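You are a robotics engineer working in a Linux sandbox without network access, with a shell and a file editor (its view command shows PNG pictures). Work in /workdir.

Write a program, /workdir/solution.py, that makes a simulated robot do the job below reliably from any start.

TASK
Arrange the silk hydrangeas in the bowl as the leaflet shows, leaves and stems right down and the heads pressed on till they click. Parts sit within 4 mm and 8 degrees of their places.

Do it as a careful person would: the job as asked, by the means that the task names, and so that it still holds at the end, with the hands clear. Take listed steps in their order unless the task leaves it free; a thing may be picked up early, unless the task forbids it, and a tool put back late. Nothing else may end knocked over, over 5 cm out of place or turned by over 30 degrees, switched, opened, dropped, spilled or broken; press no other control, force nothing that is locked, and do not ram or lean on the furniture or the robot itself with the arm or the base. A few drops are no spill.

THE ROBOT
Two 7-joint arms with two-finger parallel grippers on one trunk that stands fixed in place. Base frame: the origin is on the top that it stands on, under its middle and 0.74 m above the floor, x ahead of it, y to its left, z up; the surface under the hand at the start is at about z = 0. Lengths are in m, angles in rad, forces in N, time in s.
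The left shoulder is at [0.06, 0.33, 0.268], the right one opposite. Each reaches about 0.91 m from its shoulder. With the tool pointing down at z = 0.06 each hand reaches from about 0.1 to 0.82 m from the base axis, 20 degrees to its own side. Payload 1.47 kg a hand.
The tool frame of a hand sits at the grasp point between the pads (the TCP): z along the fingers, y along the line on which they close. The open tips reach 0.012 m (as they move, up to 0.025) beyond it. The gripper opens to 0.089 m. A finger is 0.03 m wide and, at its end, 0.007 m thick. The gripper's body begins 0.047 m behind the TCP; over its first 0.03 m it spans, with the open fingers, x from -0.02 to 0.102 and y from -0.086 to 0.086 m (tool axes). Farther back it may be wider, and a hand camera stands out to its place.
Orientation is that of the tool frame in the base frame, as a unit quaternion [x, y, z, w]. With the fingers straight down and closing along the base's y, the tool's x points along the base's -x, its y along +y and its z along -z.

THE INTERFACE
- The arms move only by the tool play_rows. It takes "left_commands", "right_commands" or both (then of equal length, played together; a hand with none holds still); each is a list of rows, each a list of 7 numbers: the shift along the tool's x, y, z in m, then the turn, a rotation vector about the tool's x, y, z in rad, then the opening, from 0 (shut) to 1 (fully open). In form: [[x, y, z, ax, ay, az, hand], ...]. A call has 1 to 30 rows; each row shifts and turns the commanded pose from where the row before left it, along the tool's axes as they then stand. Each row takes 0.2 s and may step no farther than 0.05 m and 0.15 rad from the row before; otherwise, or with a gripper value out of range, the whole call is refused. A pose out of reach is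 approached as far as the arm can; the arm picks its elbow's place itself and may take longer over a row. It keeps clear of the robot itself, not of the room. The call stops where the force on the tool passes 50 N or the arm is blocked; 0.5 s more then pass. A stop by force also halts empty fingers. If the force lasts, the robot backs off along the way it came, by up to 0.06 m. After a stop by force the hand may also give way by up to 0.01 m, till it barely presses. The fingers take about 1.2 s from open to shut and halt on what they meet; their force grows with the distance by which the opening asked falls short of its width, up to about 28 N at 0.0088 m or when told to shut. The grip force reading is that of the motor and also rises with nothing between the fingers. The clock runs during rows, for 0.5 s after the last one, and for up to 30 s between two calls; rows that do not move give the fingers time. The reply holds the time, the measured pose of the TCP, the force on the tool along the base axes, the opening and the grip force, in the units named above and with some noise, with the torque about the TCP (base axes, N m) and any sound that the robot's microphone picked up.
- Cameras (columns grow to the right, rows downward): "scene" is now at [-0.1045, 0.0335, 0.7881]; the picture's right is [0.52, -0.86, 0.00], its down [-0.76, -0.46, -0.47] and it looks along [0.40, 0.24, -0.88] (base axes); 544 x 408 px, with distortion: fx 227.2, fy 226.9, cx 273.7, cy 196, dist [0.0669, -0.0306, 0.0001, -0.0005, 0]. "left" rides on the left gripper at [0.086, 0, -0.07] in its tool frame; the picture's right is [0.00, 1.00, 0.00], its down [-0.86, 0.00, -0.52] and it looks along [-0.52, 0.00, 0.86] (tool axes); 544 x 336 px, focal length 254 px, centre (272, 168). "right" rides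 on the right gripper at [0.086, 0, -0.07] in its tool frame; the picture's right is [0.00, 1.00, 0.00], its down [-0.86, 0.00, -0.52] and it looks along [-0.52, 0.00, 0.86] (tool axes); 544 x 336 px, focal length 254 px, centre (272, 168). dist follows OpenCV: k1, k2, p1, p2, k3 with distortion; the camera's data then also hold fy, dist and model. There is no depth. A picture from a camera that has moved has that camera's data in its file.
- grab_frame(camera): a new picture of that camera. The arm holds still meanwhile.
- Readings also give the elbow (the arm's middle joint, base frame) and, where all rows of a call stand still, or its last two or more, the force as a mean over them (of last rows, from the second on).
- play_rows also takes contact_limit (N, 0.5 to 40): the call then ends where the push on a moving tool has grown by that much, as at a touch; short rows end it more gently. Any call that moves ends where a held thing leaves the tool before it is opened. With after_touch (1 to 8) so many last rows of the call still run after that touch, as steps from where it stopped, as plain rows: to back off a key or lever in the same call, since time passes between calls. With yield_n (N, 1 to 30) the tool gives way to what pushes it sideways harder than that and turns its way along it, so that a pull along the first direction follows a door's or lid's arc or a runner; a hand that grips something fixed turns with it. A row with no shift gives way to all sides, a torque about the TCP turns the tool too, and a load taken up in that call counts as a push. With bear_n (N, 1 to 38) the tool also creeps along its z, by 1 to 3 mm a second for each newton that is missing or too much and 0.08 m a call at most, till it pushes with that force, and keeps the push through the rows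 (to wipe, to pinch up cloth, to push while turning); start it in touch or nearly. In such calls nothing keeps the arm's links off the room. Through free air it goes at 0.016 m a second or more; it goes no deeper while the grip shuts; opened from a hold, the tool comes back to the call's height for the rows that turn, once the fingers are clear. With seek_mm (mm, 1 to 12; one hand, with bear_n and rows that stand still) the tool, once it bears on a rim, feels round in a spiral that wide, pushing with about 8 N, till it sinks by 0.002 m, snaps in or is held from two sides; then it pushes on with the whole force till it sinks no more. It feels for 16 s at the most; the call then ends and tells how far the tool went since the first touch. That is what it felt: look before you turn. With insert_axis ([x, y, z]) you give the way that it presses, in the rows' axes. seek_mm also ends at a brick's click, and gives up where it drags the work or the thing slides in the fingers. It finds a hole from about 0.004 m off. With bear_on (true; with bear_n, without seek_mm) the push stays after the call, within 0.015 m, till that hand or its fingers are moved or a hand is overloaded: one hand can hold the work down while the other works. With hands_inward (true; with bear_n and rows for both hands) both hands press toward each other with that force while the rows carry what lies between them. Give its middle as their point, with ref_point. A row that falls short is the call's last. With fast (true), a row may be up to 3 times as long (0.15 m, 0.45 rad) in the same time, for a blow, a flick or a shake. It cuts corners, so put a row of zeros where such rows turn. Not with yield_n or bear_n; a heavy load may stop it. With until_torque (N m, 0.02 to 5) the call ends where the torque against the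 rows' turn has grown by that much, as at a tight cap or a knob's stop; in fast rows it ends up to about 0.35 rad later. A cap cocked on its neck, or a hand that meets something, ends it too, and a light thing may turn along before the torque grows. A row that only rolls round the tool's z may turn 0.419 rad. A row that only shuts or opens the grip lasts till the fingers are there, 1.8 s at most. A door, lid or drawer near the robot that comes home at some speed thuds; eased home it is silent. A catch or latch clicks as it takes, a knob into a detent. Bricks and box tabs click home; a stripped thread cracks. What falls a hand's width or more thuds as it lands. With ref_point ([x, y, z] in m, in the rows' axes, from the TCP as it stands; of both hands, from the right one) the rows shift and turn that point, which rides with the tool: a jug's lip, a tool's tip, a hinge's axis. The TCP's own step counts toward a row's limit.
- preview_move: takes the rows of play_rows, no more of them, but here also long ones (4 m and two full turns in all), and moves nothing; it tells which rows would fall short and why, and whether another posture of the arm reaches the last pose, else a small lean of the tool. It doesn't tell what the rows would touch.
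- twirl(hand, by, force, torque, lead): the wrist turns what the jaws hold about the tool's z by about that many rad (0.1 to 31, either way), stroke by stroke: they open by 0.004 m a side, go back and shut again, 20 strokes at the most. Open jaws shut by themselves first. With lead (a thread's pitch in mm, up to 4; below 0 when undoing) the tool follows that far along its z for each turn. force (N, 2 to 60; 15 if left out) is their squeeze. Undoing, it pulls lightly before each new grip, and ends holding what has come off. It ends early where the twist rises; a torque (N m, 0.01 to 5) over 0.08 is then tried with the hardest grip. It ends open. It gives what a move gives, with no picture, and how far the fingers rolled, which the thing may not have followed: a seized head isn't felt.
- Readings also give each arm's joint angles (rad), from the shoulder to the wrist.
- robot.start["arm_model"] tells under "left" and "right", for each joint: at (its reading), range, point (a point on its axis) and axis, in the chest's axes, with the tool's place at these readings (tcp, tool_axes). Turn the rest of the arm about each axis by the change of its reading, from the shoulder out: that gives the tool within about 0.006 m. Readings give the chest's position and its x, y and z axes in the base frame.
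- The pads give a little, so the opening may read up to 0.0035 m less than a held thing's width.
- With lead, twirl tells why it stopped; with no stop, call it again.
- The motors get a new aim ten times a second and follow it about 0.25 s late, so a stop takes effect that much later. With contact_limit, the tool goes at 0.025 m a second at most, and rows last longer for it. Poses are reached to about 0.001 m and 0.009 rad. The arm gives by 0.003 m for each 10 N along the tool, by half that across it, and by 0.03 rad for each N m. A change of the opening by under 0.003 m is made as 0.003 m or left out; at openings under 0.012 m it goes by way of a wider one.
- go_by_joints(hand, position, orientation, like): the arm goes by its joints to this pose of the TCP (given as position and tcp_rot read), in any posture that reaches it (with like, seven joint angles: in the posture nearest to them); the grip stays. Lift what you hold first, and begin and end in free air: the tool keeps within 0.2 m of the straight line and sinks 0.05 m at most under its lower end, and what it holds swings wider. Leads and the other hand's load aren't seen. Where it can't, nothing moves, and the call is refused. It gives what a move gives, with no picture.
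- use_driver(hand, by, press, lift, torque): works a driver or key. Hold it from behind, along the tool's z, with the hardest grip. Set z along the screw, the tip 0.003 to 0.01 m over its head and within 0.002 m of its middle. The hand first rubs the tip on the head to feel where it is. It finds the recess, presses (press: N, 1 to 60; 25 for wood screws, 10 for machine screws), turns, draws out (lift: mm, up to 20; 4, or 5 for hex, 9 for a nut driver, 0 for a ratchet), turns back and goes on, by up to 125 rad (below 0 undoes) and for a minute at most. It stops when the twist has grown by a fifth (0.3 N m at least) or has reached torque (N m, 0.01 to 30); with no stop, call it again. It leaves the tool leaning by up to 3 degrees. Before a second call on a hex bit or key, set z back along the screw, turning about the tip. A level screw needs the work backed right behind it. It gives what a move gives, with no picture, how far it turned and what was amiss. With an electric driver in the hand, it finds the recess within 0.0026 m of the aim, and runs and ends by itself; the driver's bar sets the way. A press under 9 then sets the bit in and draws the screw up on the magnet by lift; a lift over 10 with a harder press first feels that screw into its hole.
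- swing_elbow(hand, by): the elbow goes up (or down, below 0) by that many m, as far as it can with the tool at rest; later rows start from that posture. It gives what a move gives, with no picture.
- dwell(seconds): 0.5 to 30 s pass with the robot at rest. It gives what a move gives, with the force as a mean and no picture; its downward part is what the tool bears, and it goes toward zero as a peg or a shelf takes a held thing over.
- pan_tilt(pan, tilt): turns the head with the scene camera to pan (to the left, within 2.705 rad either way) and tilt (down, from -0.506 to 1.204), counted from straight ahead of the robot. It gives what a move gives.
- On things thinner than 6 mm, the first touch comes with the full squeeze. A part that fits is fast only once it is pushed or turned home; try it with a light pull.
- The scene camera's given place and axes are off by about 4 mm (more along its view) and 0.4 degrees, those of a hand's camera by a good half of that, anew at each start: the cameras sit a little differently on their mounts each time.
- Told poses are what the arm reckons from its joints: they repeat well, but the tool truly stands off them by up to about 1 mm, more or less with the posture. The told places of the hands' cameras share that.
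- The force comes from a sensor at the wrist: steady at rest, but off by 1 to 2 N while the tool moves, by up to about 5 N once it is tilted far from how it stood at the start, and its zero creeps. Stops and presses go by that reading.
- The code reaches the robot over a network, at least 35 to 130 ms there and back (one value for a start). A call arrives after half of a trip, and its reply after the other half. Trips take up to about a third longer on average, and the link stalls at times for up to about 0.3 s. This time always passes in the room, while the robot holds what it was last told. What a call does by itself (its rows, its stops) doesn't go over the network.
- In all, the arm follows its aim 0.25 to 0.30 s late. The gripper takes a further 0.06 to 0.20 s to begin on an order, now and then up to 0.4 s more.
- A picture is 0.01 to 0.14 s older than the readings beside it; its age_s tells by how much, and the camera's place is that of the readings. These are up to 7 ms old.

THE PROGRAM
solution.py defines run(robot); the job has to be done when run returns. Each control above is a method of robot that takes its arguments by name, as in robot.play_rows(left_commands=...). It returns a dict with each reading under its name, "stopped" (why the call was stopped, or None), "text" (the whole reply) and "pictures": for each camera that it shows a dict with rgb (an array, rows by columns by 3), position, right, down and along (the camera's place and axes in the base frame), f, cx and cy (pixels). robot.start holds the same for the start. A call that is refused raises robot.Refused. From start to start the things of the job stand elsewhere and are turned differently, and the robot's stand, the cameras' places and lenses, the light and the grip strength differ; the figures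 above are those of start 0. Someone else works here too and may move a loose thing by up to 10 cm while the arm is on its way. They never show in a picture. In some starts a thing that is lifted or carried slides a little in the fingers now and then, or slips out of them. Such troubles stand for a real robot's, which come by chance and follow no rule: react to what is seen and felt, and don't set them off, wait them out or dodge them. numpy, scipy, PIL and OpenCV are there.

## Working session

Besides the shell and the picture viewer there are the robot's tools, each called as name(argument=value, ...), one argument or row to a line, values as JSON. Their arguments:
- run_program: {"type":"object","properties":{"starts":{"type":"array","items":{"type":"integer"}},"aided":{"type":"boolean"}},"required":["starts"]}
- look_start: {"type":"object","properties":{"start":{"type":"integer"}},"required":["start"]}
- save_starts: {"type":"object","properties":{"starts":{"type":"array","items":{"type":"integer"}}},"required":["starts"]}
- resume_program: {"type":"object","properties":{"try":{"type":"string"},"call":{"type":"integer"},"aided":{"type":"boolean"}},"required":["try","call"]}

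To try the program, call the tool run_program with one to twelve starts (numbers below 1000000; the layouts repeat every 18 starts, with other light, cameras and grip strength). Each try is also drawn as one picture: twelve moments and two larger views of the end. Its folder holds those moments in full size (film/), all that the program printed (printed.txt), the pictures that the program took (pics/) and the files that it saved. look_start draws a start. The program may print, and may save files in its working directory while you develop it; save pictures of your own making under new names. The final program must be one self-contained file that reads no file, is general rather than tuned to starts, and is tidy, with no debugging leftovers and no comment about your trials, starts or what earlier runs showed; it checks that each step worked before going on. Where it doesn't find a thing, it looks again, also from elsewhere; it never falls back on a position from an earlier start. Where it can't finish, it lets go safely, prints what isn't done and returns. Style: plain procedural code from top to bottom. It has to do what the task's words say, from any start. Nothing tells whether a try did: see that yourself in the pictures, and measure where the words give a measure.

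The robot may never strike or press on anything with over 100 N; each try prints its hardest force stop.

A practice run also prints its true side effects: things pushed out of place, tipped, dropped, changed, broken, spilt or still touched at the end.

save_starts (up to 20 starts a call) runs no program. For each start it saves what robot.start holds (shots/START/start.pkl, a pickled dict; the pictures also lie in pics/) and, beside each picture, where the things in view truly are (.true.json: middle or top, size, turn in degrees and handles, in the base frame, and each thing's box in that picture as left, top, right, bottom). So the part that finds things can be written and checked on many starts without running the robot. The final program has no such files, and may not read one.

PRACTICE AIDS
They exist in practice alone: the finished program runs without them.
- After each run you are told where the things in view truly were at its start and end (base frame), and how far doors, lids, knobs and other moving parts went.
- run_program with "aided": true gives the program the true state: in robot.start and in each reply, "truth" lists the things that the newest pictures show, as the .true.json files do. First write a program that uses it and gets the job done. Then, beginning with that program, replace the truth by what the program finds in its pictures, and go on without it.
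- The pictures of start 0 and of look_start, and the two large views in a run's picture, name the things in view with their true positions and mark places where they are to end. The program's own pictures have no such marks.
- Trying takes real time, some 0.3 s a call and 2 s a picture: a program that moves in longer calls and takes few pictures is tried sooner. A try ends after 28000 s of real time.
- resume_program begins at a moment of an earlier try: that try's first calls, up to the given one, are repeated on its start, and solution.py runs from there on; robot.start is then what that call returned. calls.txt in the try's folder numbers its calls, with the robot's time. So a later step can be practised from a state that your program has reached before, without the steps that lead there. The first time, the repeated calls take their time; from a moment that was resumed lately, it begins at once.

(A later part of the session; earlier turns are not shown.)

run_program(
  starts=[328,329,330,331,332,333,334,335,336,337,339,341],
)

```text
start 328: the program ran to its end; ended at 742 s after 537 calls; force stops 0; side effects: none; picture: runs/026_start328/film.png
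truly, at the start (base frame, m): hydrangea leaf middle [0.373, 0.032, 0.038], turned -180.0 degrees; hydrangea leaf middle [0.373, -0.032, 0.038], turned -180.0 degrees; hydrangea leaf middle [0.486, -0.053, 0.023], turned -103.0 degrees; hydrangea leaf middle [0.261, 0.032, 0.038], turned -180.0 degrees; hydrangea leaf middle [0.261, -0.032, 0.038], turned -180.0 degrees; hydrangea leaf middle [0.261, -0.096, 0.038], turned -180.0 degrees; long stem middle [0.402, 0.098, 0.07], turned -90.0 degrees; short stem middle [0.222, 0.098, 0.052], turned -90.0 degrees; short stem middle [0.252, 0.098, 0.052], turned -90.0 degrees; short stem middle [0.282, 0.098, 0.052], turned -90.0 degrees; short stem middle [0.312, 0.098, 0.052], turned -90.0 degrees; short stem middle [0.342, 0.098, 0.052], turned -90.0 degrees; short stem middle [0.372, 0.098, 0.052], turned -90.0 degrees; pink hydrangea head middle [0.322, 0.583, 0.049], turned -90.0 degrees; blue hydrangea head middle [0.402, 0.583, 0.049], turned -90.0 degrees; white hydrangea head middle [0.322, 0.663, 0.049], turned -90.0 degrees
truly, at the end (base frame, m): hydrangea leaf middle [0.399, 0.347, 0.074], turned 30.0 degrees; hydrangea leaf middle [0.297, 0.406, 0.074], turned 90.0 degrees; hydrangea leaf middle [0.399, 0.229, 0.074], turned -30.0 degrees; hydrangea leaf middle [0.195, 0.347, 0.074], turned 150.0 degrees; hydrangea leaf middle [0.195, 0.229, 0.074], turned -150.0 degrees; hydrangea leaf middle [0.297, 0.171, 0.074], turned -90.0 degrees; long stem middle [0.297, 0.288, 0.099], turned -90.0 degrees; short stem middle [0.357, 0.288, 0.081], turned -150.0 degrees; short stem middle [0.327, 0.236, 0.081], turned -118.0 degrees; short stem middle [0.267, 0.236, 0.081], turned -45.0 degrees; short stem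 middle [0.237, 0.288, 0.081], turned -135.0 degrees; pink hydrangea head middle [0.297, 0.288, 0.165], turned -90.0 degrees; white hydrangea head middle [0.327, 0.34, 0.129], turned -90.0 degrees; blue hydrangea head middle [0.267, 0.341, 0.129], turned -60.0 degrees; white hydrangea head middle [0.237, 0.289, 0.129], turned -90.0 degrees; blue hydrangea head middle [0.267, 0.236, 0.129], turned -120.0 degrees
The arrangement is complete.

start 329: the program ran to its end; ended at 684 s after 499 calls; force stops 0; side effects: none; picture: runs/026_start329/film.png
truly, at the start (base frame, m): hydrangea leaf middle [0.47, 0.058, 0.016], turned 169.0 degrees; hydrangea leaf middle [0.373, -0.032, 0.038], turned 180.0 degrees; hydrangea leaf middle [0.373, -0.096, 0.038], turned 180.0 degrees; hydrangea leaf middle [0.261, 0.032, 0.038], turned 180.0 degrees; hydrangea leaf middle [0.261, -0.032, 0.038], turned 180.0 degrees; hydrangea leaf middle [0.261, -0.096, 0.038], turned 180.0 degrees; long stem middle [0.402, 0.098, 0.07], turned -90.0 degrees; short stem middle [0.312, 0.098, 0.052], turned -90.0 degrees; short stem middle [0.342, 0.098, 0.052], turned -90.0 degrees; short stem middle [0.372, 0.098, 0.052], turned -90.0 degrees; pink hydrangea head middle [0.322, 0.583, 0.049], turned -90.0 degrees; white hydrangea head middle [0.242, 0.663, 0.049], turned -90.0 degrees; blue hydrangea head middle [0.402, 0.583, 0.049], turned -90.0 degrees; white hydrangea head middle [0.322, 0.663, 0.049], turned -90.0 degrees; blue hydrangea head middle [0.242, 0.503, 0.049], turned -90.0 degrees; white hydrangea head middle [0.322, 0.503, 0.049], turned -90.0 degrees
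truly, at the end (base frame, m): hydrangea leaf middle [0.196, 0.347, 0.074], turned 150.0 degrees; hydrangea leaf middle [0.297, 0.17, 0.074], turned -90.0 degrees; hydrangea leaf middle [0.399, 0.228, 0.074], turned -30.0 degrees; hydrangea leaf middle [0.297, 0.405, 0.074], turned 90.0 degrees; hydrangea leaf middle [0.195, 0.229, 0.074], turned -150.0 degrees; hydrangea leaf middle [0.399, 0.346, 0.074], turned 30.0 degrees; long stem middle [0.297, 0.288, 0.099], turned -90.0 degrees; short stem middle [0.327, 0.236, 0.081], turned -58.0 degrees; short stem middle [0.267, 0.236, 0.081], turned -61.0 degrees; short stem middle [0.357, 0.287, 0.081], turned -150.0 degrees; short stem middle [0.238, 0.288, 0.081], turned -135.0 degrees; pink hydrangea head middle [0.297, 0.289, 0.165], turned -90.0 degrees; white hydrangea head middle [0.327, 0.34, 0.129], turned -90.0 degrees; blue hydrangea head middle [0.357, 0.287, 0.129], turned 0.0 degrees; white hydrangea head middle [0.238, 0.288, 0.129], turned -89.0 degrees; blue hydrangea head middle [0.267, 0.236, 0.129], turned -120.0 degrees
The arrangement is complete.

start 330: the program ran to its end; ended at 702 s after 500 calls; force stops 0; side effects: none; picture: runs/026_start330/film.png
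truly, at the start (base frame, m): hydrangea leaf middle [0.482, 0.067, 0.016], turned 3.0 degrees; hydrangea leaf middle [0.482, -0.058, 0.023], turned -97.0 degrees; hydrangea leaf middle [0.373, -0.096, 0.038], turned 180.0 degrees; hydrangea leaf middle [0.261, 0.032, 0.038], turned 180.0 degrees; hydrangea leaf middle [0.261, -0.032, 0.038], turned 180.0 degrees; hydrangea leaf middle [0.261, -0.096, 0.038], turned 180.0 degrees; long stem middle [0.402, 0.098, 0.07], turned -90.0 degrees; short stem middle [0.372, 0.098, 0.052], turned -90.0 degrees; pink hydrangea head middle [0.322, 0.583, 0.049], turned -90.0 degrees; blue hydrangea head middle [0.402, 0.583, 0.049], turned -90.0 degrees; white hydrangea head middle [0.322, 0.663, 0.049], turned -90.0 degrees; white hydrangea head middle [0.322, 0.503, 0.049], turned -90.0 degrees; blue hydrangea head middle [0.242, 0.583, 0.049], turned -90.0 degrees; leaflet middle [0.63, 0.348, 0.133], turned -90.0 degrees; purple face cloth middle [0.606, -0.021, 0.027], its own corners [[0.63, 0.092, 0.003], [0.665, -0.027, 0.005], [0.569, -0.134, 0.003], [0.666, 0.001, 0.039]], 22% lying open; flower bowl middle [0.297, 0.288, 0.046], turned -90.0 degrees
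truly, at the end (base frame, m): hydrangea leaf middle [0.399, 0.229, 0.074], turned -30.0 degrees; hydrangea leaf middle [0.399, 0.347, 0.074], turned 30.0 degrees; hydrangea leaf middle [0.298, 0.406, 0.074], turned 90.0 degrees; hydrangea leaf middle [0.196, 0.347, 0.074], turned 150.0 degrees; hydrangea leaf middle [0.195, 0.23, 0.074], turned -150.0 degrees; hydrangea leaf middle [0.297, 0.17, 0.074], turned -90.0 degrees; long stem middle [0.297, 0.288, 0.099], turned -90.0 degrees; short stem middle [0.357, 0.288, 0.081], turned -31.0 degrees; short stem middle [0.327, 0.236, 0.081], turned -119.0 degrees; short stem middle [0.267, 0.236, 0.081], turned -61.0 degrees; short stem middle [0.237, 0.288, 0.081], turned -135.0 degrees; pink hydrangea head middle [0.297, 0.289, 0.165], turned -83.0 degrees; white hydrangea head middle [0.327, 0.34, 0.129], turned -90.0 degrees; blue hydrangea head middle [0.267, 0.34, 0.129], turned -60.0 degrees; white hydrangea head middle [0.237, 0.288, 0.129], turned -90.0 degrees; blue hydrangea head middle [0.267, 0.236, 0.129], turned -127.0 degrees
The arrangement is complete.

start 331: the program ran to its end; ended at 737 s after 523 calls; force stops 0; side effects: none; picture: runs/026_start331/film.png
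truly, at the start (base frame, m): hydrangea leaf middle [0.373, 0.032, 0.038], turned -180.0 degrees; hydrangea leaf middle [0.373, -0.032, 0.038], turned -180.0 degrees; hydrangea leaf middle [0.372, -0.179, 0.022], turned -31.0 degrees; hydrangea leaf middle [0.261, 0.032, 0.038], turned -180.0 degrees; hydrangea leaf middle [0.261, -0.032, 0.038], turned -180.0 degrees; hydrangea leaf middle [0.261, -0.096, 0.038], turned -180.0 degrees; long stem middle [0.402, 0.098, 0.07], turned -90.0 degrees; short stem middle [0.222, 0.098, 0.052], turned -90.0 degrees; short stem middle [0.252, 0.098, 0.052], turned -90.0 degrees; short stem middle [0.282, 0.098, 0.052], turned -90.0 degrees; short stem middle [0.312, 0.098, 0.052], turned -90.0 degrees; short stem middle [0.342, 0.098, 0.052], turned -90.0 degrees; short stem middle [0.372, 0.098, 0.052], turned -90.0 degrees; pink hydrangea head middle [0.322, 0.583, 0.049], turned -90.0 degrees; blue hydrangea head middle [0.402, 0.583, 0.049], turned -90.0 degrees; white hydrangea head middle [0.322, 0.663, 0.049], turned -90.0 degrees
truly, at the end (base frame, m): hydrangea leaf middle [0.399, 0.347, 0.074], turned 30.0 degrees; hydrangea leaf middle [0.297, 0.406, 0.074], turned 90.0 degrees; hydrangea leaf middle [0.399, 0.229, 0.074], turned -30.0 degrees; hydrangea leaf middle [0.195, 0.347, 0.074], turned 150.0 degrees; hydrangea leaf middle [0.195, 0.229, 0.074], turned -150.0 degrees; hydrangea leaf middle [0.297, 0.17, 0.074], turned -90.0 degrees; long stem middle [0.297, 0.288, 0.099], turned -89.0 degrees; short stem middle [0.357, 0.288, 0.081], turned -150.0 degrees; short stem middle [0.327, 0.236, 0.081], turned -132.0 degrees; short stem middle [0.267, 0.236, 0.081], turned -60.0 degrees; short stem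 middle [0.237, 0.288, 0.081], turned -45.0 degrees; pink hydrangea head middle [0.297, 0.288, 0.165], turned -90.0 degrees; white hydrangea head middle [0.327, 0.34, 0.129], turned -90.0 degrees; blue hydrangea head middle [0.267, 0.34, 0.129], turned -60.0 degrees; white hydrangea head middle [0.237, 0.288, 0.129], turned -90.0 degrees; blue hydrangea head middle [0.267, 0.236, 0.129], turned -120.0 degrees
The arrangement is complete.

start 332: the program ran to its end; ended at 858 s after 591 calls; force stops 0; side effects: none; picture: runs/026_start332/film.png
truly, at the start (base frame, m): hydrangea leaf middle [0.48, 0.016, 0.016], turned -160.0 degrees; hydrangea leaf middle [0.373, -0.032, 0.038], turned -180.0 degrees; hydrangea leaf middle [0.373, -0.096, 0.038], turned -180.0 degrees; hydrangea leaf middle [0.261, 0.032, 0.038], turned -180.0 degrees; hydrangea leaf middle [0.261, -0.032, 0.038], turned -180.0 degrees; hydrangea leaf middle [0.218, -0.123, 0.009], turned 141.0 degrees; long stem middle [0.402, 0.098, 0.07], turned -90.0 degrees; short stem middle [0.222, 0.098, 0.052], turned -90.0 degrees; short stem middle [0.252, 0.098, 0.052], turned -90.0 degrees; short stem middle [0.282, 0.098, 0.052], turned -90.0 degrees; short stem middle [0.312, 0.098, 0.052], turned -90.0 degrees; short stem middle [0.342, 0.098, 0.052], turned -90.0 degrees; short stem middle [0.372, 0.098, 0.052], turned -90.0 degrees; pink hydrangea head middle [0.322, 0.583, 0.049], turned -90.0 degrees; white hydrangea head middle [0.242, 0.663, 0.049], turned -90.0 degrees; blue hydrangea head middle [0.402, 0.583, 0.049], turned -90.0 degrees
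truly, at the end (base frame, m): hydrangea leaf middle [0.195, 0.347, 0.074], turned 150.0 degrees; hydrangea leaf middle [0.297, 0.171, 0.074], turned -90.0 degrees; hydrangea leaf middle [0.399, 0.346, 0.074], turned 30.0 degrees; hydrangea leaf middle [0.297, 0.406, 0.074], turned 90.0 degrees; hydrangea leaf middle [0.195, 0.229, 0.074], turned -150.0 degrees; hydrangea leaf middle [0.398, 0.229, 0.074], turned -30.0 degrees; long stem middle [0.297, 0.289, 0.099], turned -89.0 degrees; short stem middle [0.327, 0.236, 0.081], turned -106.0 degrees; short stem middle [0.267, 0.236, 0.081], turned -104.0 degrees; short stem middle [0.237, 0.288, 0.081], turned -2.0 degrees; short stem middle [0.357, 0.288, 0.081], turned -150.0 degrees; pink hydrangea head middle [0.296, 0.289, 0.165], turned -90.0 degrees; white hydrangea head middle [0.327, 0.34, 0.129], turned -91.0 degrees; blue hydrangea head middle [0.267, 0.341, 0.129], turned -60.0 degrees; white hydrangea head middle [0.237, 0.288, 0.129], turned -90.0 degrees; blue hydrangea head middle [0.267, 0.237, 0.129], turned -121.0 degrees
Trying again: the short stem shifted in the fingers.
Trying again: the short stem is no longer where it was.
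Trying again: the short stem shifted in the fingers.
The arrangement is complete.

start 333: the program ran to its end; ended at 728 s after 527 calls; force stops 0; side effects: none; picture: runs/026_start333/film.png
truly, at the start (base frame, m): hydrangea leaf middle [0.373, 0.032, 0.038], turned 180.0 degrees; hydrangea leaf middle [0.5, -0.026, 0.016], turned 60.0 degrees; hydrangea leaf middle [0.373, -0.096, 0.038], turned 180.0 degrees; hydrangea leaf middle [0.261, 0.032, 0.038], turned 180.0 degrees; hydrangea leaf middle [0.261, -0.032, 0.038], turned 180.0 degrees; hydrangea leaf middle [0.261, -0.096, 0.038], turned 180.0 degrees; long stem middle [0.402, 0.098, 0.07], turned -90.0 degrees; short stem middle [0.252, 0.098, 0.052], turned -90.0 degrees; short stem middle [0.282, 0.098, 0.052], turned -90.0 degrees; short stem middle [0.312, 0.098, 0.052], turned -90.0 degrees; short stem middle [0.342, 0.098, 0.052], turned -90.0 degrees; short stem middle [0.372, 0.098, 0.052], turned -90.0 degrees; pink hydrangea head middle [0.322, 0.583, 0.049], turned -90.0 degrees; blue hydrangea head middle [0.402, 0.583, 0.049], turned -90.0 degrees; white hydrangea head middle [0.322, 0.663, 0.049], turned -90.0 degrees; blue hydrangea head middle [0.242, 0.503, 0.049], turned -90.0 degrees
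truly, at the end (base frame, m): hydrangea leaf middle [0.196, 0.229, 0.074], turned -150.0 degrees; hydrangea leaf middle [0.399, 0.23, 0.074], turned -30.0 degrees; hydrangea leaf middle [0.399, 0.347, 0.074], turned 30.0 degrees; hydrangea leaf middle [0.195, 0.346, 0.074], turned 150.0 degrees; hydrangea leaf middle [0.297, 0.405, 0.074], turned 90.0 degrees; hydrangea leaf middle [0.298, 0.17, 0.074], turned -90.0 degrees; long stem middle [0.298, 0.288, 0.099], turned -91.0 degrees; short stem middle [0.357, 0.288, 0.081], turned -90.0 degrees; short stem middle [0.327, 0.236, 0.081], turned -59.0 degrees; short stem middle [0.267, 0.236, 0.081], turned -61.0 degrees; short stem middle [0.237, 0.287, 0.081], turned 150.0 degrees; pink hydrangea head middle [0.298, 0.288, 0.165], turned -90.0 degrees; white hydrangea head middle [0.327, 0.34, 0.129], turned -90.0 degrees; blue hydrangea head middle [0.357, 0.288, 0.129], turned -180.0 degrees; white hydrangea head middle [0.238, 0.287, 0.129], turned -90.0 degrees; blue hydrangea head middle [0.267, 0.236, 0.129], turned -121.0 degrees
Trying again: the short stem shifted in the fingers.
The arrangement is complete.

start 334: the program ran to its end; ended at 771 s after 531 calls; force stops 0; side effects: none; picture: runs/026_start334/film.png
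truly, at the start (base frame, m): hydrangea leaf middle [0.373, 0.032, 0.038], turned 180.0 degrees; hydrangea leaf middle [0.373, -0.032, 0.038], turned 180.0 degrees; hydrangea leaf middle [0.477, -0.044, 0.023], turned 65.0 degrees; hydrangea leaf middle [0.261, 0.032, 0.038], turned 180.0 degrees; hydrangea leaf middle [0.261, -0.032, 0.038], turned 180.0 degrees; hydrangea leaf middle [0.261, -0.096, 0.038], turned 180.0 degrees; long stem middle [0.402, 0.098, 0.07], turned -90.0 degrees; short stem middle [0.222, 0.098, 0.052], turned -90.0 degrees; short stem middle [0.252, 0.098, 0.052], turned -90.0 degrees; short stem middle [0.282, 0.098, 0.052], turned -90.0 degrees; short stem middle [0.312, 0.098, 0.052], turned -90.0 degrees; short stem middle [0.342, 0.098, 0.052], turned -90.0 degrees; short stem middle [0.372, 0.098, 0.052], turned -90.0 degrees; pink hydrangea head middle [0.322, 0.583, 0.049], turned -90.0 degrees; white hydrangea head middle [0.242, 0.663, 0.049], turned -90.0 degrees; blue hydrangea head middle [0.402, 0.583, 0.049], turned -90.0 degrees
truly, at the end (base frame, m): hydrangea leaf middle [0.195, 0.229, 0.074], turned -150.0 degrees; hydrangea leaf middle [0.297, 0.17, 0.074], turned -90.0 degrees; hydrangea leaf middle [0.399, 0.229, 0.074], turned -30.0 degrees; hydrangea leaf middle [0.297, 0.405, 0.074], turned 90.0 degrees; hydrangea leaf middle [0.195, 0.347, 0.074], turned 150.0 degrees; hydrangea leaf middle [0.399, 0.346, 0.074], turned 30.0 degrees; long stem middle [0.297, 0.288, 0.099], turned -76.0 degrees; short stem middle [0.327, 0.236, 0.081], turned -90.0 degrees; short stem middle [0.266, 0.236, 0.081], turned -119.0 degrees; short stem middle [0.237, 0.288, 0.081], turned 0.0 degrees; short stem middle [0.357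, 0.288, 0.081], turned -150.0 degrees; pink hydrangea head middle [0.297, 0.288, 0.165], turned -85.0 degrees; white hydrangea head middle [0.327, 0.34, 0.129], turned -90.0 degrees; blue hydrangea head middle [0.267, 0.34, 0.129], turned -60.0 degrees; white hydrangea head middle [0.237, 0.288, 0.129], turned -90.0 degrees; blue hydrangea head middle [0.266, 0.236, 0.129], turned -120.0 degrees
Trying again: the long stem stopped -5 mm above its seat.
The arrangement is complete.

start 335: the program ran to its end; ended at 755 s after 543 calls; force stops 0; side effects: none; picture: runs/026_start335/film.png
truly, at the start (base frame, m): hydrangea leaf middle [0.373, 0.032, 0.038], turned -180.0 degrees; hydrangea leaf middle [0.477, 0.003, 0.016], turned -174.0 degrees; hydrangea leaf middle [0.373, -0.096, 0.038], turned -180.0 degrees; hydrangea leaf middle [0.261, 0.032, 0.038], turned -180.0 degrees; hydrangea leaf middle [0.261, -0.032, 0.038], turned -180.0 degrees; hydrangea leaf middle [0.261, -0.096, 0.038], turned -180.0 degrees; long stem middle [0.402, 0.098, 0.07], turned -90.0 degrees; short stem middle [0.222, 0.098, 0.052], turned -90.0 degrees; short stem middle [0.252, 0.098, 0.052], turned -90.0 degrees; short stem middle [0.282, 0.098, 0.052], turned -90.0 degrees; short stem middle [0.312, 0.098, 0.052], turned -90.0 degrees; short stem middle [0.342, 0.098, 0.052], turned -90.0 degrees; short stem middle [0.372, 0.098, 0.052], turned -90.0 degrees; pink hydrangea head middle [0.322, 0.583, 0.049], turned -90.0 degrees; white hydrangea head middle [0.242, 0.663, 0.049], turned -90.0 degrees; blue hydrangea head middle [0.402, 0.583, 0.049], turned -90.0 degrees
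truly, at the end (base frame, m): hydrangea leaf middle [0.399, 0.347, 0.074], turned 30.0 degrees; hydrangea leaf middle [0.195, 0.346, 0.074], turned 150.0 degrees; hydrangea leaf middle [0.297, 0.17, 0.074], turned -90.0 degrees; hydrangea leaf middle [0.399, 0.229, 0.074], turned -30.0 degrees; hydrangea leaf middle [0.195, 0.229, 0.074], turned -150.0 degrees; hydrangea leaf middle [0.297, 0.406, 0.074], turned 90.0 degrees; long stem middle [0.297, 0.288, 0.099], turned -69.0 degrees; short stem middle [0.357, 0.288, 0.081], turned -150.0 degrees; short stem middle [0.327, 0.236, 0.081], turned -58.0 degrees; short stem middle [0.267, 0.236, 0.081], turned -61.0 degrees; short stem middle [0.237, 0.288, 0.081], turned -43.0 degrees; pink hydrangea head middle [0.297, 0.288, 0.165], turned -90.0 degrees; white hydrangea head middle [0.327, 0.34, 0.129], turned -91.0 degrees; blue hydrangea head middle [0.267, 0.34, 0.129], turned -60.0 degrees; white hydrangea head middle [0.237, 0.288, 0.129], turned -89.0 degrees; blue hydrangea head middle [0.267, 0.236, 0.129], turned -120.0 degrees
Trying again: the leaf slipped out of the left hand.
Trying again: the leaf shifted in the fingers.
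Straightening the pink head.
The arrangement is complete.

start 336: the program ran to its end; ended at 763 s after 551 calls; force stops 0; side effects: none; picture: runs/026_start336/film.png
truly, at the start (base frame, m): hydrangea leaf middle [0.501, -0.005, 0.015], turned -46.0 degrees; hydrangea leaf middle [0.373, -0.032, 0.038], turned -180.0 degrees; hydrangea leaf middle [0.373, -0.096, 0.038], turned -180.0 degrees; hydrangea leaf middle [0.261, 0.032, 0.038], turned -180.0 degrees; hydrangea leaf middle [0.261, -0.032, 0.038], turned -180.0 degrees; hydrangea leaf middle [0.261, -0.096, 0.038], turned -180.0 degrees; long stem middle [0.402, 0.098, 0.07], turned -90.0 degrees; short stem middle [0.222, 0.098, 0.052], turned -90.0 degrees; short stem middle [0.252, 0.098, 0.052], turned -90.0 degrees; short stem middle [0.282, 0.098, 0.052], turned -90.0 degrees; short stem middle [0.312, 0.098, 0.052], turned -90.0 degrees; short stem middle [0.342, 0.098, 0.052], turned -90.0 degrees; short stem middle [0.372, 0.098, 0.052], turned -90.0 degrees; pink hydrangea head middle [0.322, 0.583, 0.049], turned -90.0 degrees; white hydrangea head middle [0.242, 0.663, 0.049], turned -90.0 degrees; blue hydrangea head middle [0.402, 0.583, 0.049], turned -90.0 degrees
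truly, at the end (base frame, m): hydrangea leaf middle [0.399, 0.23, 0.074], turned -30.0 degrees; hydrangea leaf middle [0.297, 0.406, 0.074], turned 90.0 degrees; hydrangea leaf middle [0.399, 0.347, 0.074], turned 30.0 degrees; hydrangea leaf middle [0.195, 0.347, 0.074], turned 150.0 degrees; hydrangea leaf middle [0.195, 0.23, 0.074], turned -150.0 degrees; hydrangea leaf middle [0.297, 0.171, 0.074], turned -90.0 degrees; long stem middle [0.297, 0.288, 0.099], turned -90.0 degrees; short stem middle [0.357, 0.288, 0.081], turned -28.0 degrees; short stem middle [0.327, 0.236, 0.081], turned -58.0 degrees; short stem middle [0.267, 0.237, 0.081], turned -62.0 degrees; short stem middle [0.237, 0.288, 0.081], turned -30.0 degrees; pink hydrangea head middle [0.297, 0.288, 0.165], turned -91.0 degrees; white hydrangea head middle [0.237, 0.288, 0.129], turned -91.0 degrees; blue hydrangea head middle [0.267, 0.341, 0.129], turned -61.0 degrees; white hydrangea head middle [0.327, 0.34, 0.129], turned -90.0 degrees; blue hydrangea head middle [0.267, 0.238, 0.129], turned -121.0 degrees
Trying again: the leaf shifted in the fingers.
Trying again: the short stem shifted in the fingers.
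Trying again: the short stem shifted in the fingers.
The arrangement is complete.

start 337: the program ran to its end; ended at 701 s after 509 calls; force stops 0; side effects: none; picture: runs/026_start337/film.png
truly, at the start (base frame, m): hydrangea leaf middle [0.373, 0.032, 0.038], turned 180.0 degrees; hydrangea leaf middle [0.373, -0.032, 0.038], turned 180.0 degrees; hydrangea leaf middle [0.373, -0.096, 0.038], turned 180.0 degrees; hydrangea leaf middle [0.261, 0.032, 0.038], turned 180.0 degrees; hydrangea leaf middle [0.261, -0.032, 0.038], turned 180.0 degrees; hydrangea leaf middle [0.251, -0.115, 0.023], turned -7.0 degrees; long stem middle [0.402, 0.098, 0.07], turned -90.0 degrees; short stem middle [0.222, 0.098, 0.052], turned -90.0 degrees; short stem middle [0.252, 0.098, 0.052], turned -90.0 degrees; short stem middle [0.282, 0.098, 0.052], turned -90.0 degrees; short stem middle [0.312, 0.098, 0.052], turned -90.0 degrees; short stem middle [0.342, 0.098, 0.052], turned -90.0 degrees; short stem middle [0.372, 0.098, 0.052], turned -90.0 degrees; pink hydrangea head middle [0.322, 0.583, 0.049], turned -90.0 degrees; white hydrangea head middle [0.242, 0.663, 0.049], turned -90.0 degrees; blue hydrangea head middle [0.402, 0.583, 0.049], turned -90.0 degrees
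truly, at the end (base frame, m): hydrangea leaf middle [0.196, 0.229, 0.074], turned -150.0 degrees; hydrangea leaf middle [0.297, 0.406, 0.074], turned 90.0 degrees; hydrangea leaf middle [0.399, 0.347, 0.074], turned 30.0 degrees; hydrangea leaf middle [0.195, 0.347, 0.074], turned 150.0 degrees; hydrangea leaf middle [0.298, 0.17, 0.074], turned -90.0 degrees; hydrangea leaf middle [0.399, 0.23, 0.074], turned -30.0 degrees; long stem middle [0.297, 0.288, 0.099], turned -90.0 degrees; short stem middle [0.357, 0.288, 0.081], turned -149.0 degrees; short stem middle [0.327, 0.236, 0.081], turned -119.0 degrees; short stem middle [0.267, 0.236, 0.081], turned -60.0 degrees; short stem middle [0.237, 0.288, 0.081], turned -149.0 degrees; pink hydrangea head middle [0.297, 0.288, 0.165], turned -90.0 degrees; white hydrangea head middle [0.237, 0.288, 0.129], turned -78.0 degrees; blue hydrangea head middle [0.267, 0.34, 0.129], turned -60.0 degrees; white hydrangea head middle [0.327, 0.34, 0.129], turned -90.0 degrees; blue hydrangea head middle [0.267, 0.236, 0.129], turned -120.0 degrees
Trying again: the leaf shifted in the fingers.
Trying again: the leaf shifted in the fingers.
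The arrangement is complete.

start 339: the program ran to its end; ended at 778 s after 552 calls; force stops 0; side effects: none; picture: runs/026_start339/film.png
truly, at the start (base frame, m): hydrangea leaf middle [0.488, 0.036, 0.016], turned 146.0 degrees; hydrangea leaf middle [0.373, -0.032, 0.038], turned 180.0 degrees; hydrangea leaf middle [0.373, -0.096, 0.038], turned 180.0 degrees; hydrangea leaf middle [0.261, 0.032, 0.038], turned 180.0 degrees; hydrangea leaf middle [0.261, -0.032, 0.038], turned 180.0 degrees; hydrangea leaf middle [0.261, -0.096, 0.038], turned 180.0 degrees; long stem middle [0.402, 0.098, 0.07], turned -90.0 degrees; short stem middle [0.312, 0.098, 0.052], turned -90.0 degrees; short stem middle [0.342, 0.098, 0.052], turned -90.0 degrees; short stem middle [0.372, 0.098, 0.052], turned -90.0 degrees; pink hydrangea head middle [0.322, 0.583, 0.049], turned -90.0 degrees; blue hydrangea head middle [0.402, 0.583, 0.049], turned -90.0 degrees; white hydrangea head middle [0.322, 0.663, 0.049], turned -90.0 degrees; white hydrangea head middle [0.322, 0.503, 0.049], turned -90.0 degrees; flower bowl middle [0.297, 0.288, 0.046], turned -90.0 degrees; flower work board middle [0.357, 0.288, 0.019], turned -90.0 degrees
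truly, at the end (base frame, m): hydrangea leaf middle [0.399, 0.229, 0.074], turned -30.0 degrees; hydrangea leaf middle [0.298, 0.406, 0.074], turned 90.0 degrees; hydrangea leaf middle [0.399, 0.347, 0.074], turned 30.0 degrees; hydrangea leaf middle [0.195, 0.347, 0.074], turned 150.0 degrees; hydrangea leaf middle [0.196, 0.229, 0.074], turned -150.0 degrees; hydrangea leaf middle [0.297, 0.17, 0.074], turned -90.0 degrees; long stem middle [0.297, 0.288, 0.099], turned -91.0 degrees; short stem middle [0.327, 0.34, 0.081], turned -90.0 degrees; short stem middle [0.267, 0.34, 0.081], turned -30.0 degrees; short stem middle [0.327, 0.236, 0.081], turned -59.0 degrees; short stem middle [0.267, 0.236, 0.081], turned -62.0 degrees; short stem middle [0.357, 0.288, 0.081], turned -30.0 degrees; pink hydrangea head middle [0.322, 0.584, 0.049], turned -91.0 degrees; white hydrangea head middle [0.237, 0.288, 0.129], turned -89.0 degrees; blue hydrangea head middle [0.402, 0.583, 0.049], turned -90.0 degrees; white hydrangea head middle [0.273, 0.542, 0.04], turned 36.0 degrees
Trying again: the leaf shifted in the fingers.
Trying again: the leaf shifted in the fingers.
Trying again: the white head slipped out of the left hand.
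Trying again: there is no way to take the white head.
Trying again: there is no way to take the white head.
Trying again: there is no way to take the white head.
Trying again: there is no way to take the white head.
Trying again: there is no way to take the white head.
Trying again: there is no way to take the white head.
Trying again: there is no way to take the white head.
Trying again: there is no way to take the white head.
Trying again: there is no way to take the white head.
Trying again: there is no way to take the white head.
Trying again: there is no way to take the white head.
Trying again: there is no way to take the white head.
Trying again: there is no way to take the white head.
Trying again: there is no way to take the white head.
Trying again: there is no way to take the white head.
Trying again: there is no way to take the white head.
Giving up: there were too many failed attempts.
Not in place: white head, blue head, blue head, blue head, pink head.

start 341: the program ran to its end; ended at 730 s after 496 calls; force stops 0; side effects: none; picture: runs/026_start341/film.png
truly, at the start (base frame, m): hydrangea leaf middle [0.373, 0.032, 0.038], turned -180.0 degrees; hydrangea leaf middle [0.485, -0.023, 0.023], turned -90.0 degrees; hydrangea leaf middle [0.373, -0.096, 0.038], turned 180.0 degrees; hydrangea leaf middle [0.261, 0.032, 0.038], turned 180.0 degrees; hydrangea leaf middle [0.261, -0.032, 0.038], turned 180.0 degrees; hydrangea leaf middle [0.261, -0.096, 0.038], turned 180.0 degrees; long stem middle [0.402, 0.098, 0.07], turned -90.0 degrees; short stem middle [0.222, 0.098, 0.052], turned -90.0 degrees; short stem middle [0.252, 0.098, 0.052], turned -90.0 degrees; short stem middle [0.282, 0.098, 0.052], turned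 -90.0 degrees; short stem middle [0.312, 0.098, 0.052], turned -90.0 degrees; short stem middle [0.342, 0.098, 0.052], turned -90.0 degrees; short stem middle [0.372, 0.098, 0.052], turned -90.0 degrees; pink hydrangea head middle [0.322, 0.583, 0.049], turned -90.0 degrees; blue hydrangea head middle [0.402, 0.583, 0.049], turned -90.0 degrees; white hydrangea head middle [0.322, 0.663, 0.049], turned -90.0 degrees
truly, at the end (base frame, m): hydrangea leaf middle [0.195, 0.347, 0.074], turned 150.0 degrees; hydrangea leaf middle [0.399, 0.229, 0.074], turned -30.0 degrees; hydrangea leaf middle [0.399, 0.347, 0.074], turned 30.0 degrees; hydrangea leaf middle [0.298, 0.405, 0.074], turned 90.0 degrees; hydrangea leaf middle [0.196, 0.229, 0.074], turned -150.0 degrees; hydrangea leaf middle [0.297, 0.17, 0.074], turned -90.0 degrees; long stem middle [0.298, 0.288, 0.099], turned -90.0 degrees; short stem middle [0.327, 0.236, 0.081], turned -119.0 degrees; short stem middle [0.267, 0.236, 0.081], turned -61.0 degrees; short stem middle [0.357, 0.288, 0.081], turned -135.0 degrees; short stem middle [0.237, 0.288, 0.081], turned -45.0 degrees; pink hydrangea head middle [0.298, 0.288, 0.165], turned -90.0 degrees; white hydrangea head middle [0.327, 0.34, 0.129], turned -90.0 degrees; blue hydrangea head middle [0.267, 0.34, 0.129], turned -60.0 degrees; white hydrangea head middle [0.237, 0.288, 0.129], turned -90.0 degrees; blue hydrangea head middle [0.267, 0.236, 0.129], turned -120.0 degrees
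The arrangement is complete.
```

```bash
cd /workdir; ls runs/026_start339 | head; ls runs/026_start339/pics | tail -12; tail -5 runs/026_start339/calls.txt | cut -c1-200; cat src/f_grasps.py
```

```text
calls.txt
film
film.png
pics
printed.txt
solution.py
592_left.json
592_left.png
594_left.json
594_left.png
595_left.json
595_left.png
597_left.json
597_left.png
599_left.json
599_left.png
601_left.json
601_left.png
548 772.0 s go_by_joints
549 772.0 s grab_frame
550 774.5 s go_by_joints
551 774.6 s grab_frame
552 777.9 s play_rows


# ---------------------------------------------------------------- ways to hold a part

EDGEWISE = frame(rotation=[[0, 0, -1], [-1, 0, 0], [0, 1, 0]])  # comes from +x and closes along z
SIDEWAYS = turn('y', -90)  # comes from +x and closes along y
ASIDE = {hand: shift(y=0.12 * side) for hand, side in SIDE.items()}  # where a hand waits to take a part over


def grasp(place, beyond, width, opening, final=False, cost=0, spare=4, aside=0):
    """A pinch at place (part frame, tool axes), so far aside on the pads, with the fingertips going beyond it; in mm.

    hold is the tool's pose in the part's frame; a final grasp is one with which the part can be put in.
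    It still holds if the fingers stop short by what it has to spare."""
    pinch = shift(aside * MM, 0, tip_reach(width * MM) - beyond * MM)
    return Record(hold=place @ inverse(pinch), pinch=pinch, width=width * MM, opening=opening * MM,
                  final=final, cost=cost, spare=spare * MM)


def clearance(pose, opening, points):
    """The least distance from a hand to these points; below zero if one lies inside it."""
    boxes, local = hand_boxes(opening), apply(inverse(pose), points)
    local = local[np.hypot(local[:, 0], local[:, 1]) < 0.14, None]
    outside = np.maximum(boxes[:, 0] - local, local - boxes[:, 1])
    return np.min(np.linalg.norm(np.maximum(outside, 0), axis=-1) + np.minimum(outside.max(-1), 0), initial=0.05)


def feasible(shape, grasps):
    """Those of the grasps in which the hand meets the part only where it pinches it."""
    points = surface(Record(shape=shape, pose=np.eye(4)))
    return [each for each in grasps
            if all(clearance(each.hold, gape, points) > 0 for gape in (each.width + 2 * MM, each.opening))]


def leaf_grasps():
    grasps = [grasp(shift(-4 * MM, 0, 34 * MM) @ turn('y', pivot) @ DOWN, 6, 11, 27, True, abs(pivot) / 20, spare=7)
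              for pivot in (0, -10, 10, -20)]
    for along, bearings, outward, beyond, spare, cost in (
            (0.42, (90, -90, 65, -65), 12, 8, 14, 0), (0.62, (70, -70, 40, -40), 18, 12, 10, 0.2),
            (0.7, (0,), 0, 14, 10, 0.3), (0.42, (90, -90), 22, 5, 4, 1), (0.6, (70, -70), 19, 5, 4, 1)):
        middle = frame(blade_points(along, 0.4) * (1, 0, 1)) @ turn('y', 33 * along - 6)
        grasps += [grasp(middle @ turn('z', bearing) @ shift(x=outward * MM) @ EDGEWISE @ turn('z', roll),
                         beyond, 2, 22, cost=cost, spare=spare) for bearing in bearings for roll in (0, 180)]
    return grasps + feasible(LEAF, [
        grasp(shift(z=z * MM) @ turn('z', roll) @ turn('y', pitch), 5, width, width + 14,
              cost=0.5 + z / 16 + abs(pitch) / 120 + abs(aside) / 18, aside=aside)
        for z, pitches in ((7, range(-120, 121, 20)), (22, (80, -80, 110, -110, 140, -140)), (37, range(80, 281, 20)))
        for pitch in pitches for roll, width in ((0, 11), (90, 4), (180, 11), (270, 4)) for aside in (0, -10, 10)])


def stem_grasps(stem):
    length = stem.length / MM
    grasps = [grasp(shift(z=(length - 13.5) * MM) @ turn('z', spin) @ DOWN, 15.5, 12, 27, True)
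              for spin in range(0, 360, 30)]
    grasps += [grasp(shift(z=z * MM) @ turn('z', spin) @ SIDEWAYS @ turn('z', roll), 2.5, width, 26,
                     cost=spin % 180 / 200)
               for z, width in ((13, 7), (length - 12, 12)) for spin in range(0, 360, 45) for roll in (0, 180)]
    grasps += [grasp(shift(z=10 * MM) @ turn('z', roll), 10, 7, 26) for roll in range(0, 360, 90)]
    return grasps + feasible(stem, [
        grasp(shift(z=z * MM) @ SIDEWAYS @ turn('z', roll) @ turn('y', pitch), 2.5, width, width + 10,
              cost=1, aside=aside)
        for z, width in [(z, 7) for z in np.arange(5, length - 20, 10)] + [(length - 13.5, 12)] for roll in (0, 180)
        for pitch, aside in ((0, -9), (0, 9), (25, -11), (-25, 11), (50, -11))])


def head_grasps():
    centre = shift(z=25 * MM)
    grasps = [grasp(centre @ turn('z', spin) @ DOWN, 5, 52, 66, True) for spin in range(0, 360, 15)]
    return grasps + [grasp(centre @ turn('z', spin) @ turn('y', tilt) @ DOWN @ turn('z', roll), 5, 52, 70)
                     for spin in range(0, 360, 45) for tilt in (90, 135) for roll in range(0, 360, 90)]


GRASPS = {LEAF.name: leaf_grasps()}
GRASPS.update({stem.name: stem_grasps(stem) for stem in (LONG_STEM, SHORT_STEM)})
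GRASPS.update({head.name: head_grasps() for head in (WHITE_HEAD, BLUE_HEAD, PINK_HEAD)})


def grasps_for(part):
    """The grasps for a loose part. A head can also be taken from above however it lies, but not by its socket."""
    if part.shape.kind != 'head':
        return GRASPS[part.shape.name]
    middle = inverse(part.pose) @ frame(apply(part.pose, part.shape.middle))
    places = [middle @ DOWN @ turn('z', roll) @ turn('x', sideways) @ turn('y', pitch) for roll in range(0, 360, 15)
              for sideways, pitch in ((0, 0), (0, 25), (0, -25), (0, 50), (0, -50), (25, 0), (-25, 0))]
    return [each for each in GRASPS[part.shape.name] if each.final] + [
        grasp(place, 5, 52, 64) for place in places if abs(place[2, 1]) < 0.7]


def hand_points(pose, opening):
    shares = np.indices((3, 3, 4)).reshape(3, -1).T / (2, 2, 3)
    return apply(pose, np.vstack([low + shares * (high - low) for low, high in hand_boxes(opening)]))


def hands_apart(a, a_opening, b, b_opening):
    return min(clearance(a, a_opening, hand_points(b, b_opening)), clearance(b, b_opening, hand_points(a, a_opening)))


def kept_clear(pose, others, opening):
    """That pose of an open hand, drawn back until it is clear of the other hand at all these poses."""
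    while min(hands_apart(pose, FULL_OPENING, other, opening) for other in others) < 20 * MM:
        pose = pose @ shift(z=-10 * MM)
    return pose


def leaves_room(shape, grasp):
    """Whether the other hand can take a final grasp beside this one."""
    return any(hands_apart(grasp.hold, grasp.opening, other.hold, other.opening) > 8 * MM
               for other in GRASPS[shape.name] if other.final)


def meeting_place(holds, taker):
    """A pose for a part, in the air, at which both hands can reach their holds on it; None if there is none."""
    left, right = holds['left'][:3, 2], holds['right'][:3, 2]
    across = unit(right - left)
    up = unit(np.cross(across, np.cross(across, left + right + 0.01 * holds['left'][:3, 0])))
    middle = (holds['left'][:3, 3] + holds['right'][:3, 3]) / 2
    level = frame(rotation=[np.cross(across, up), across, up]) @ frame(-middle)
    for swing in (0, 30, -30, 60, -60, 90, -90, 135, -135, 180):
        for yaw in (0, 25, -25):
            pose = shift(0.38, 0, 0.2) @ turn('z', yaw) @ turn('y', swing) @ level
            for hand in OTHER:
                pose = raised(hand, pose @ holds[hand]) @ inverse(holds[hand])
            stops = [(hand, pose @ hold @ shift(z=-back)) for hand, hold in holds.items() for back in (0, 0.08)]
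            stops.append((taker, ASIDE[taker] @ pose @ holds[taker]))
            if all(lean(stop) > 75 and solve_arm(hand, stop) is not None for hand, stop in stops):
                return pose
    return None
```

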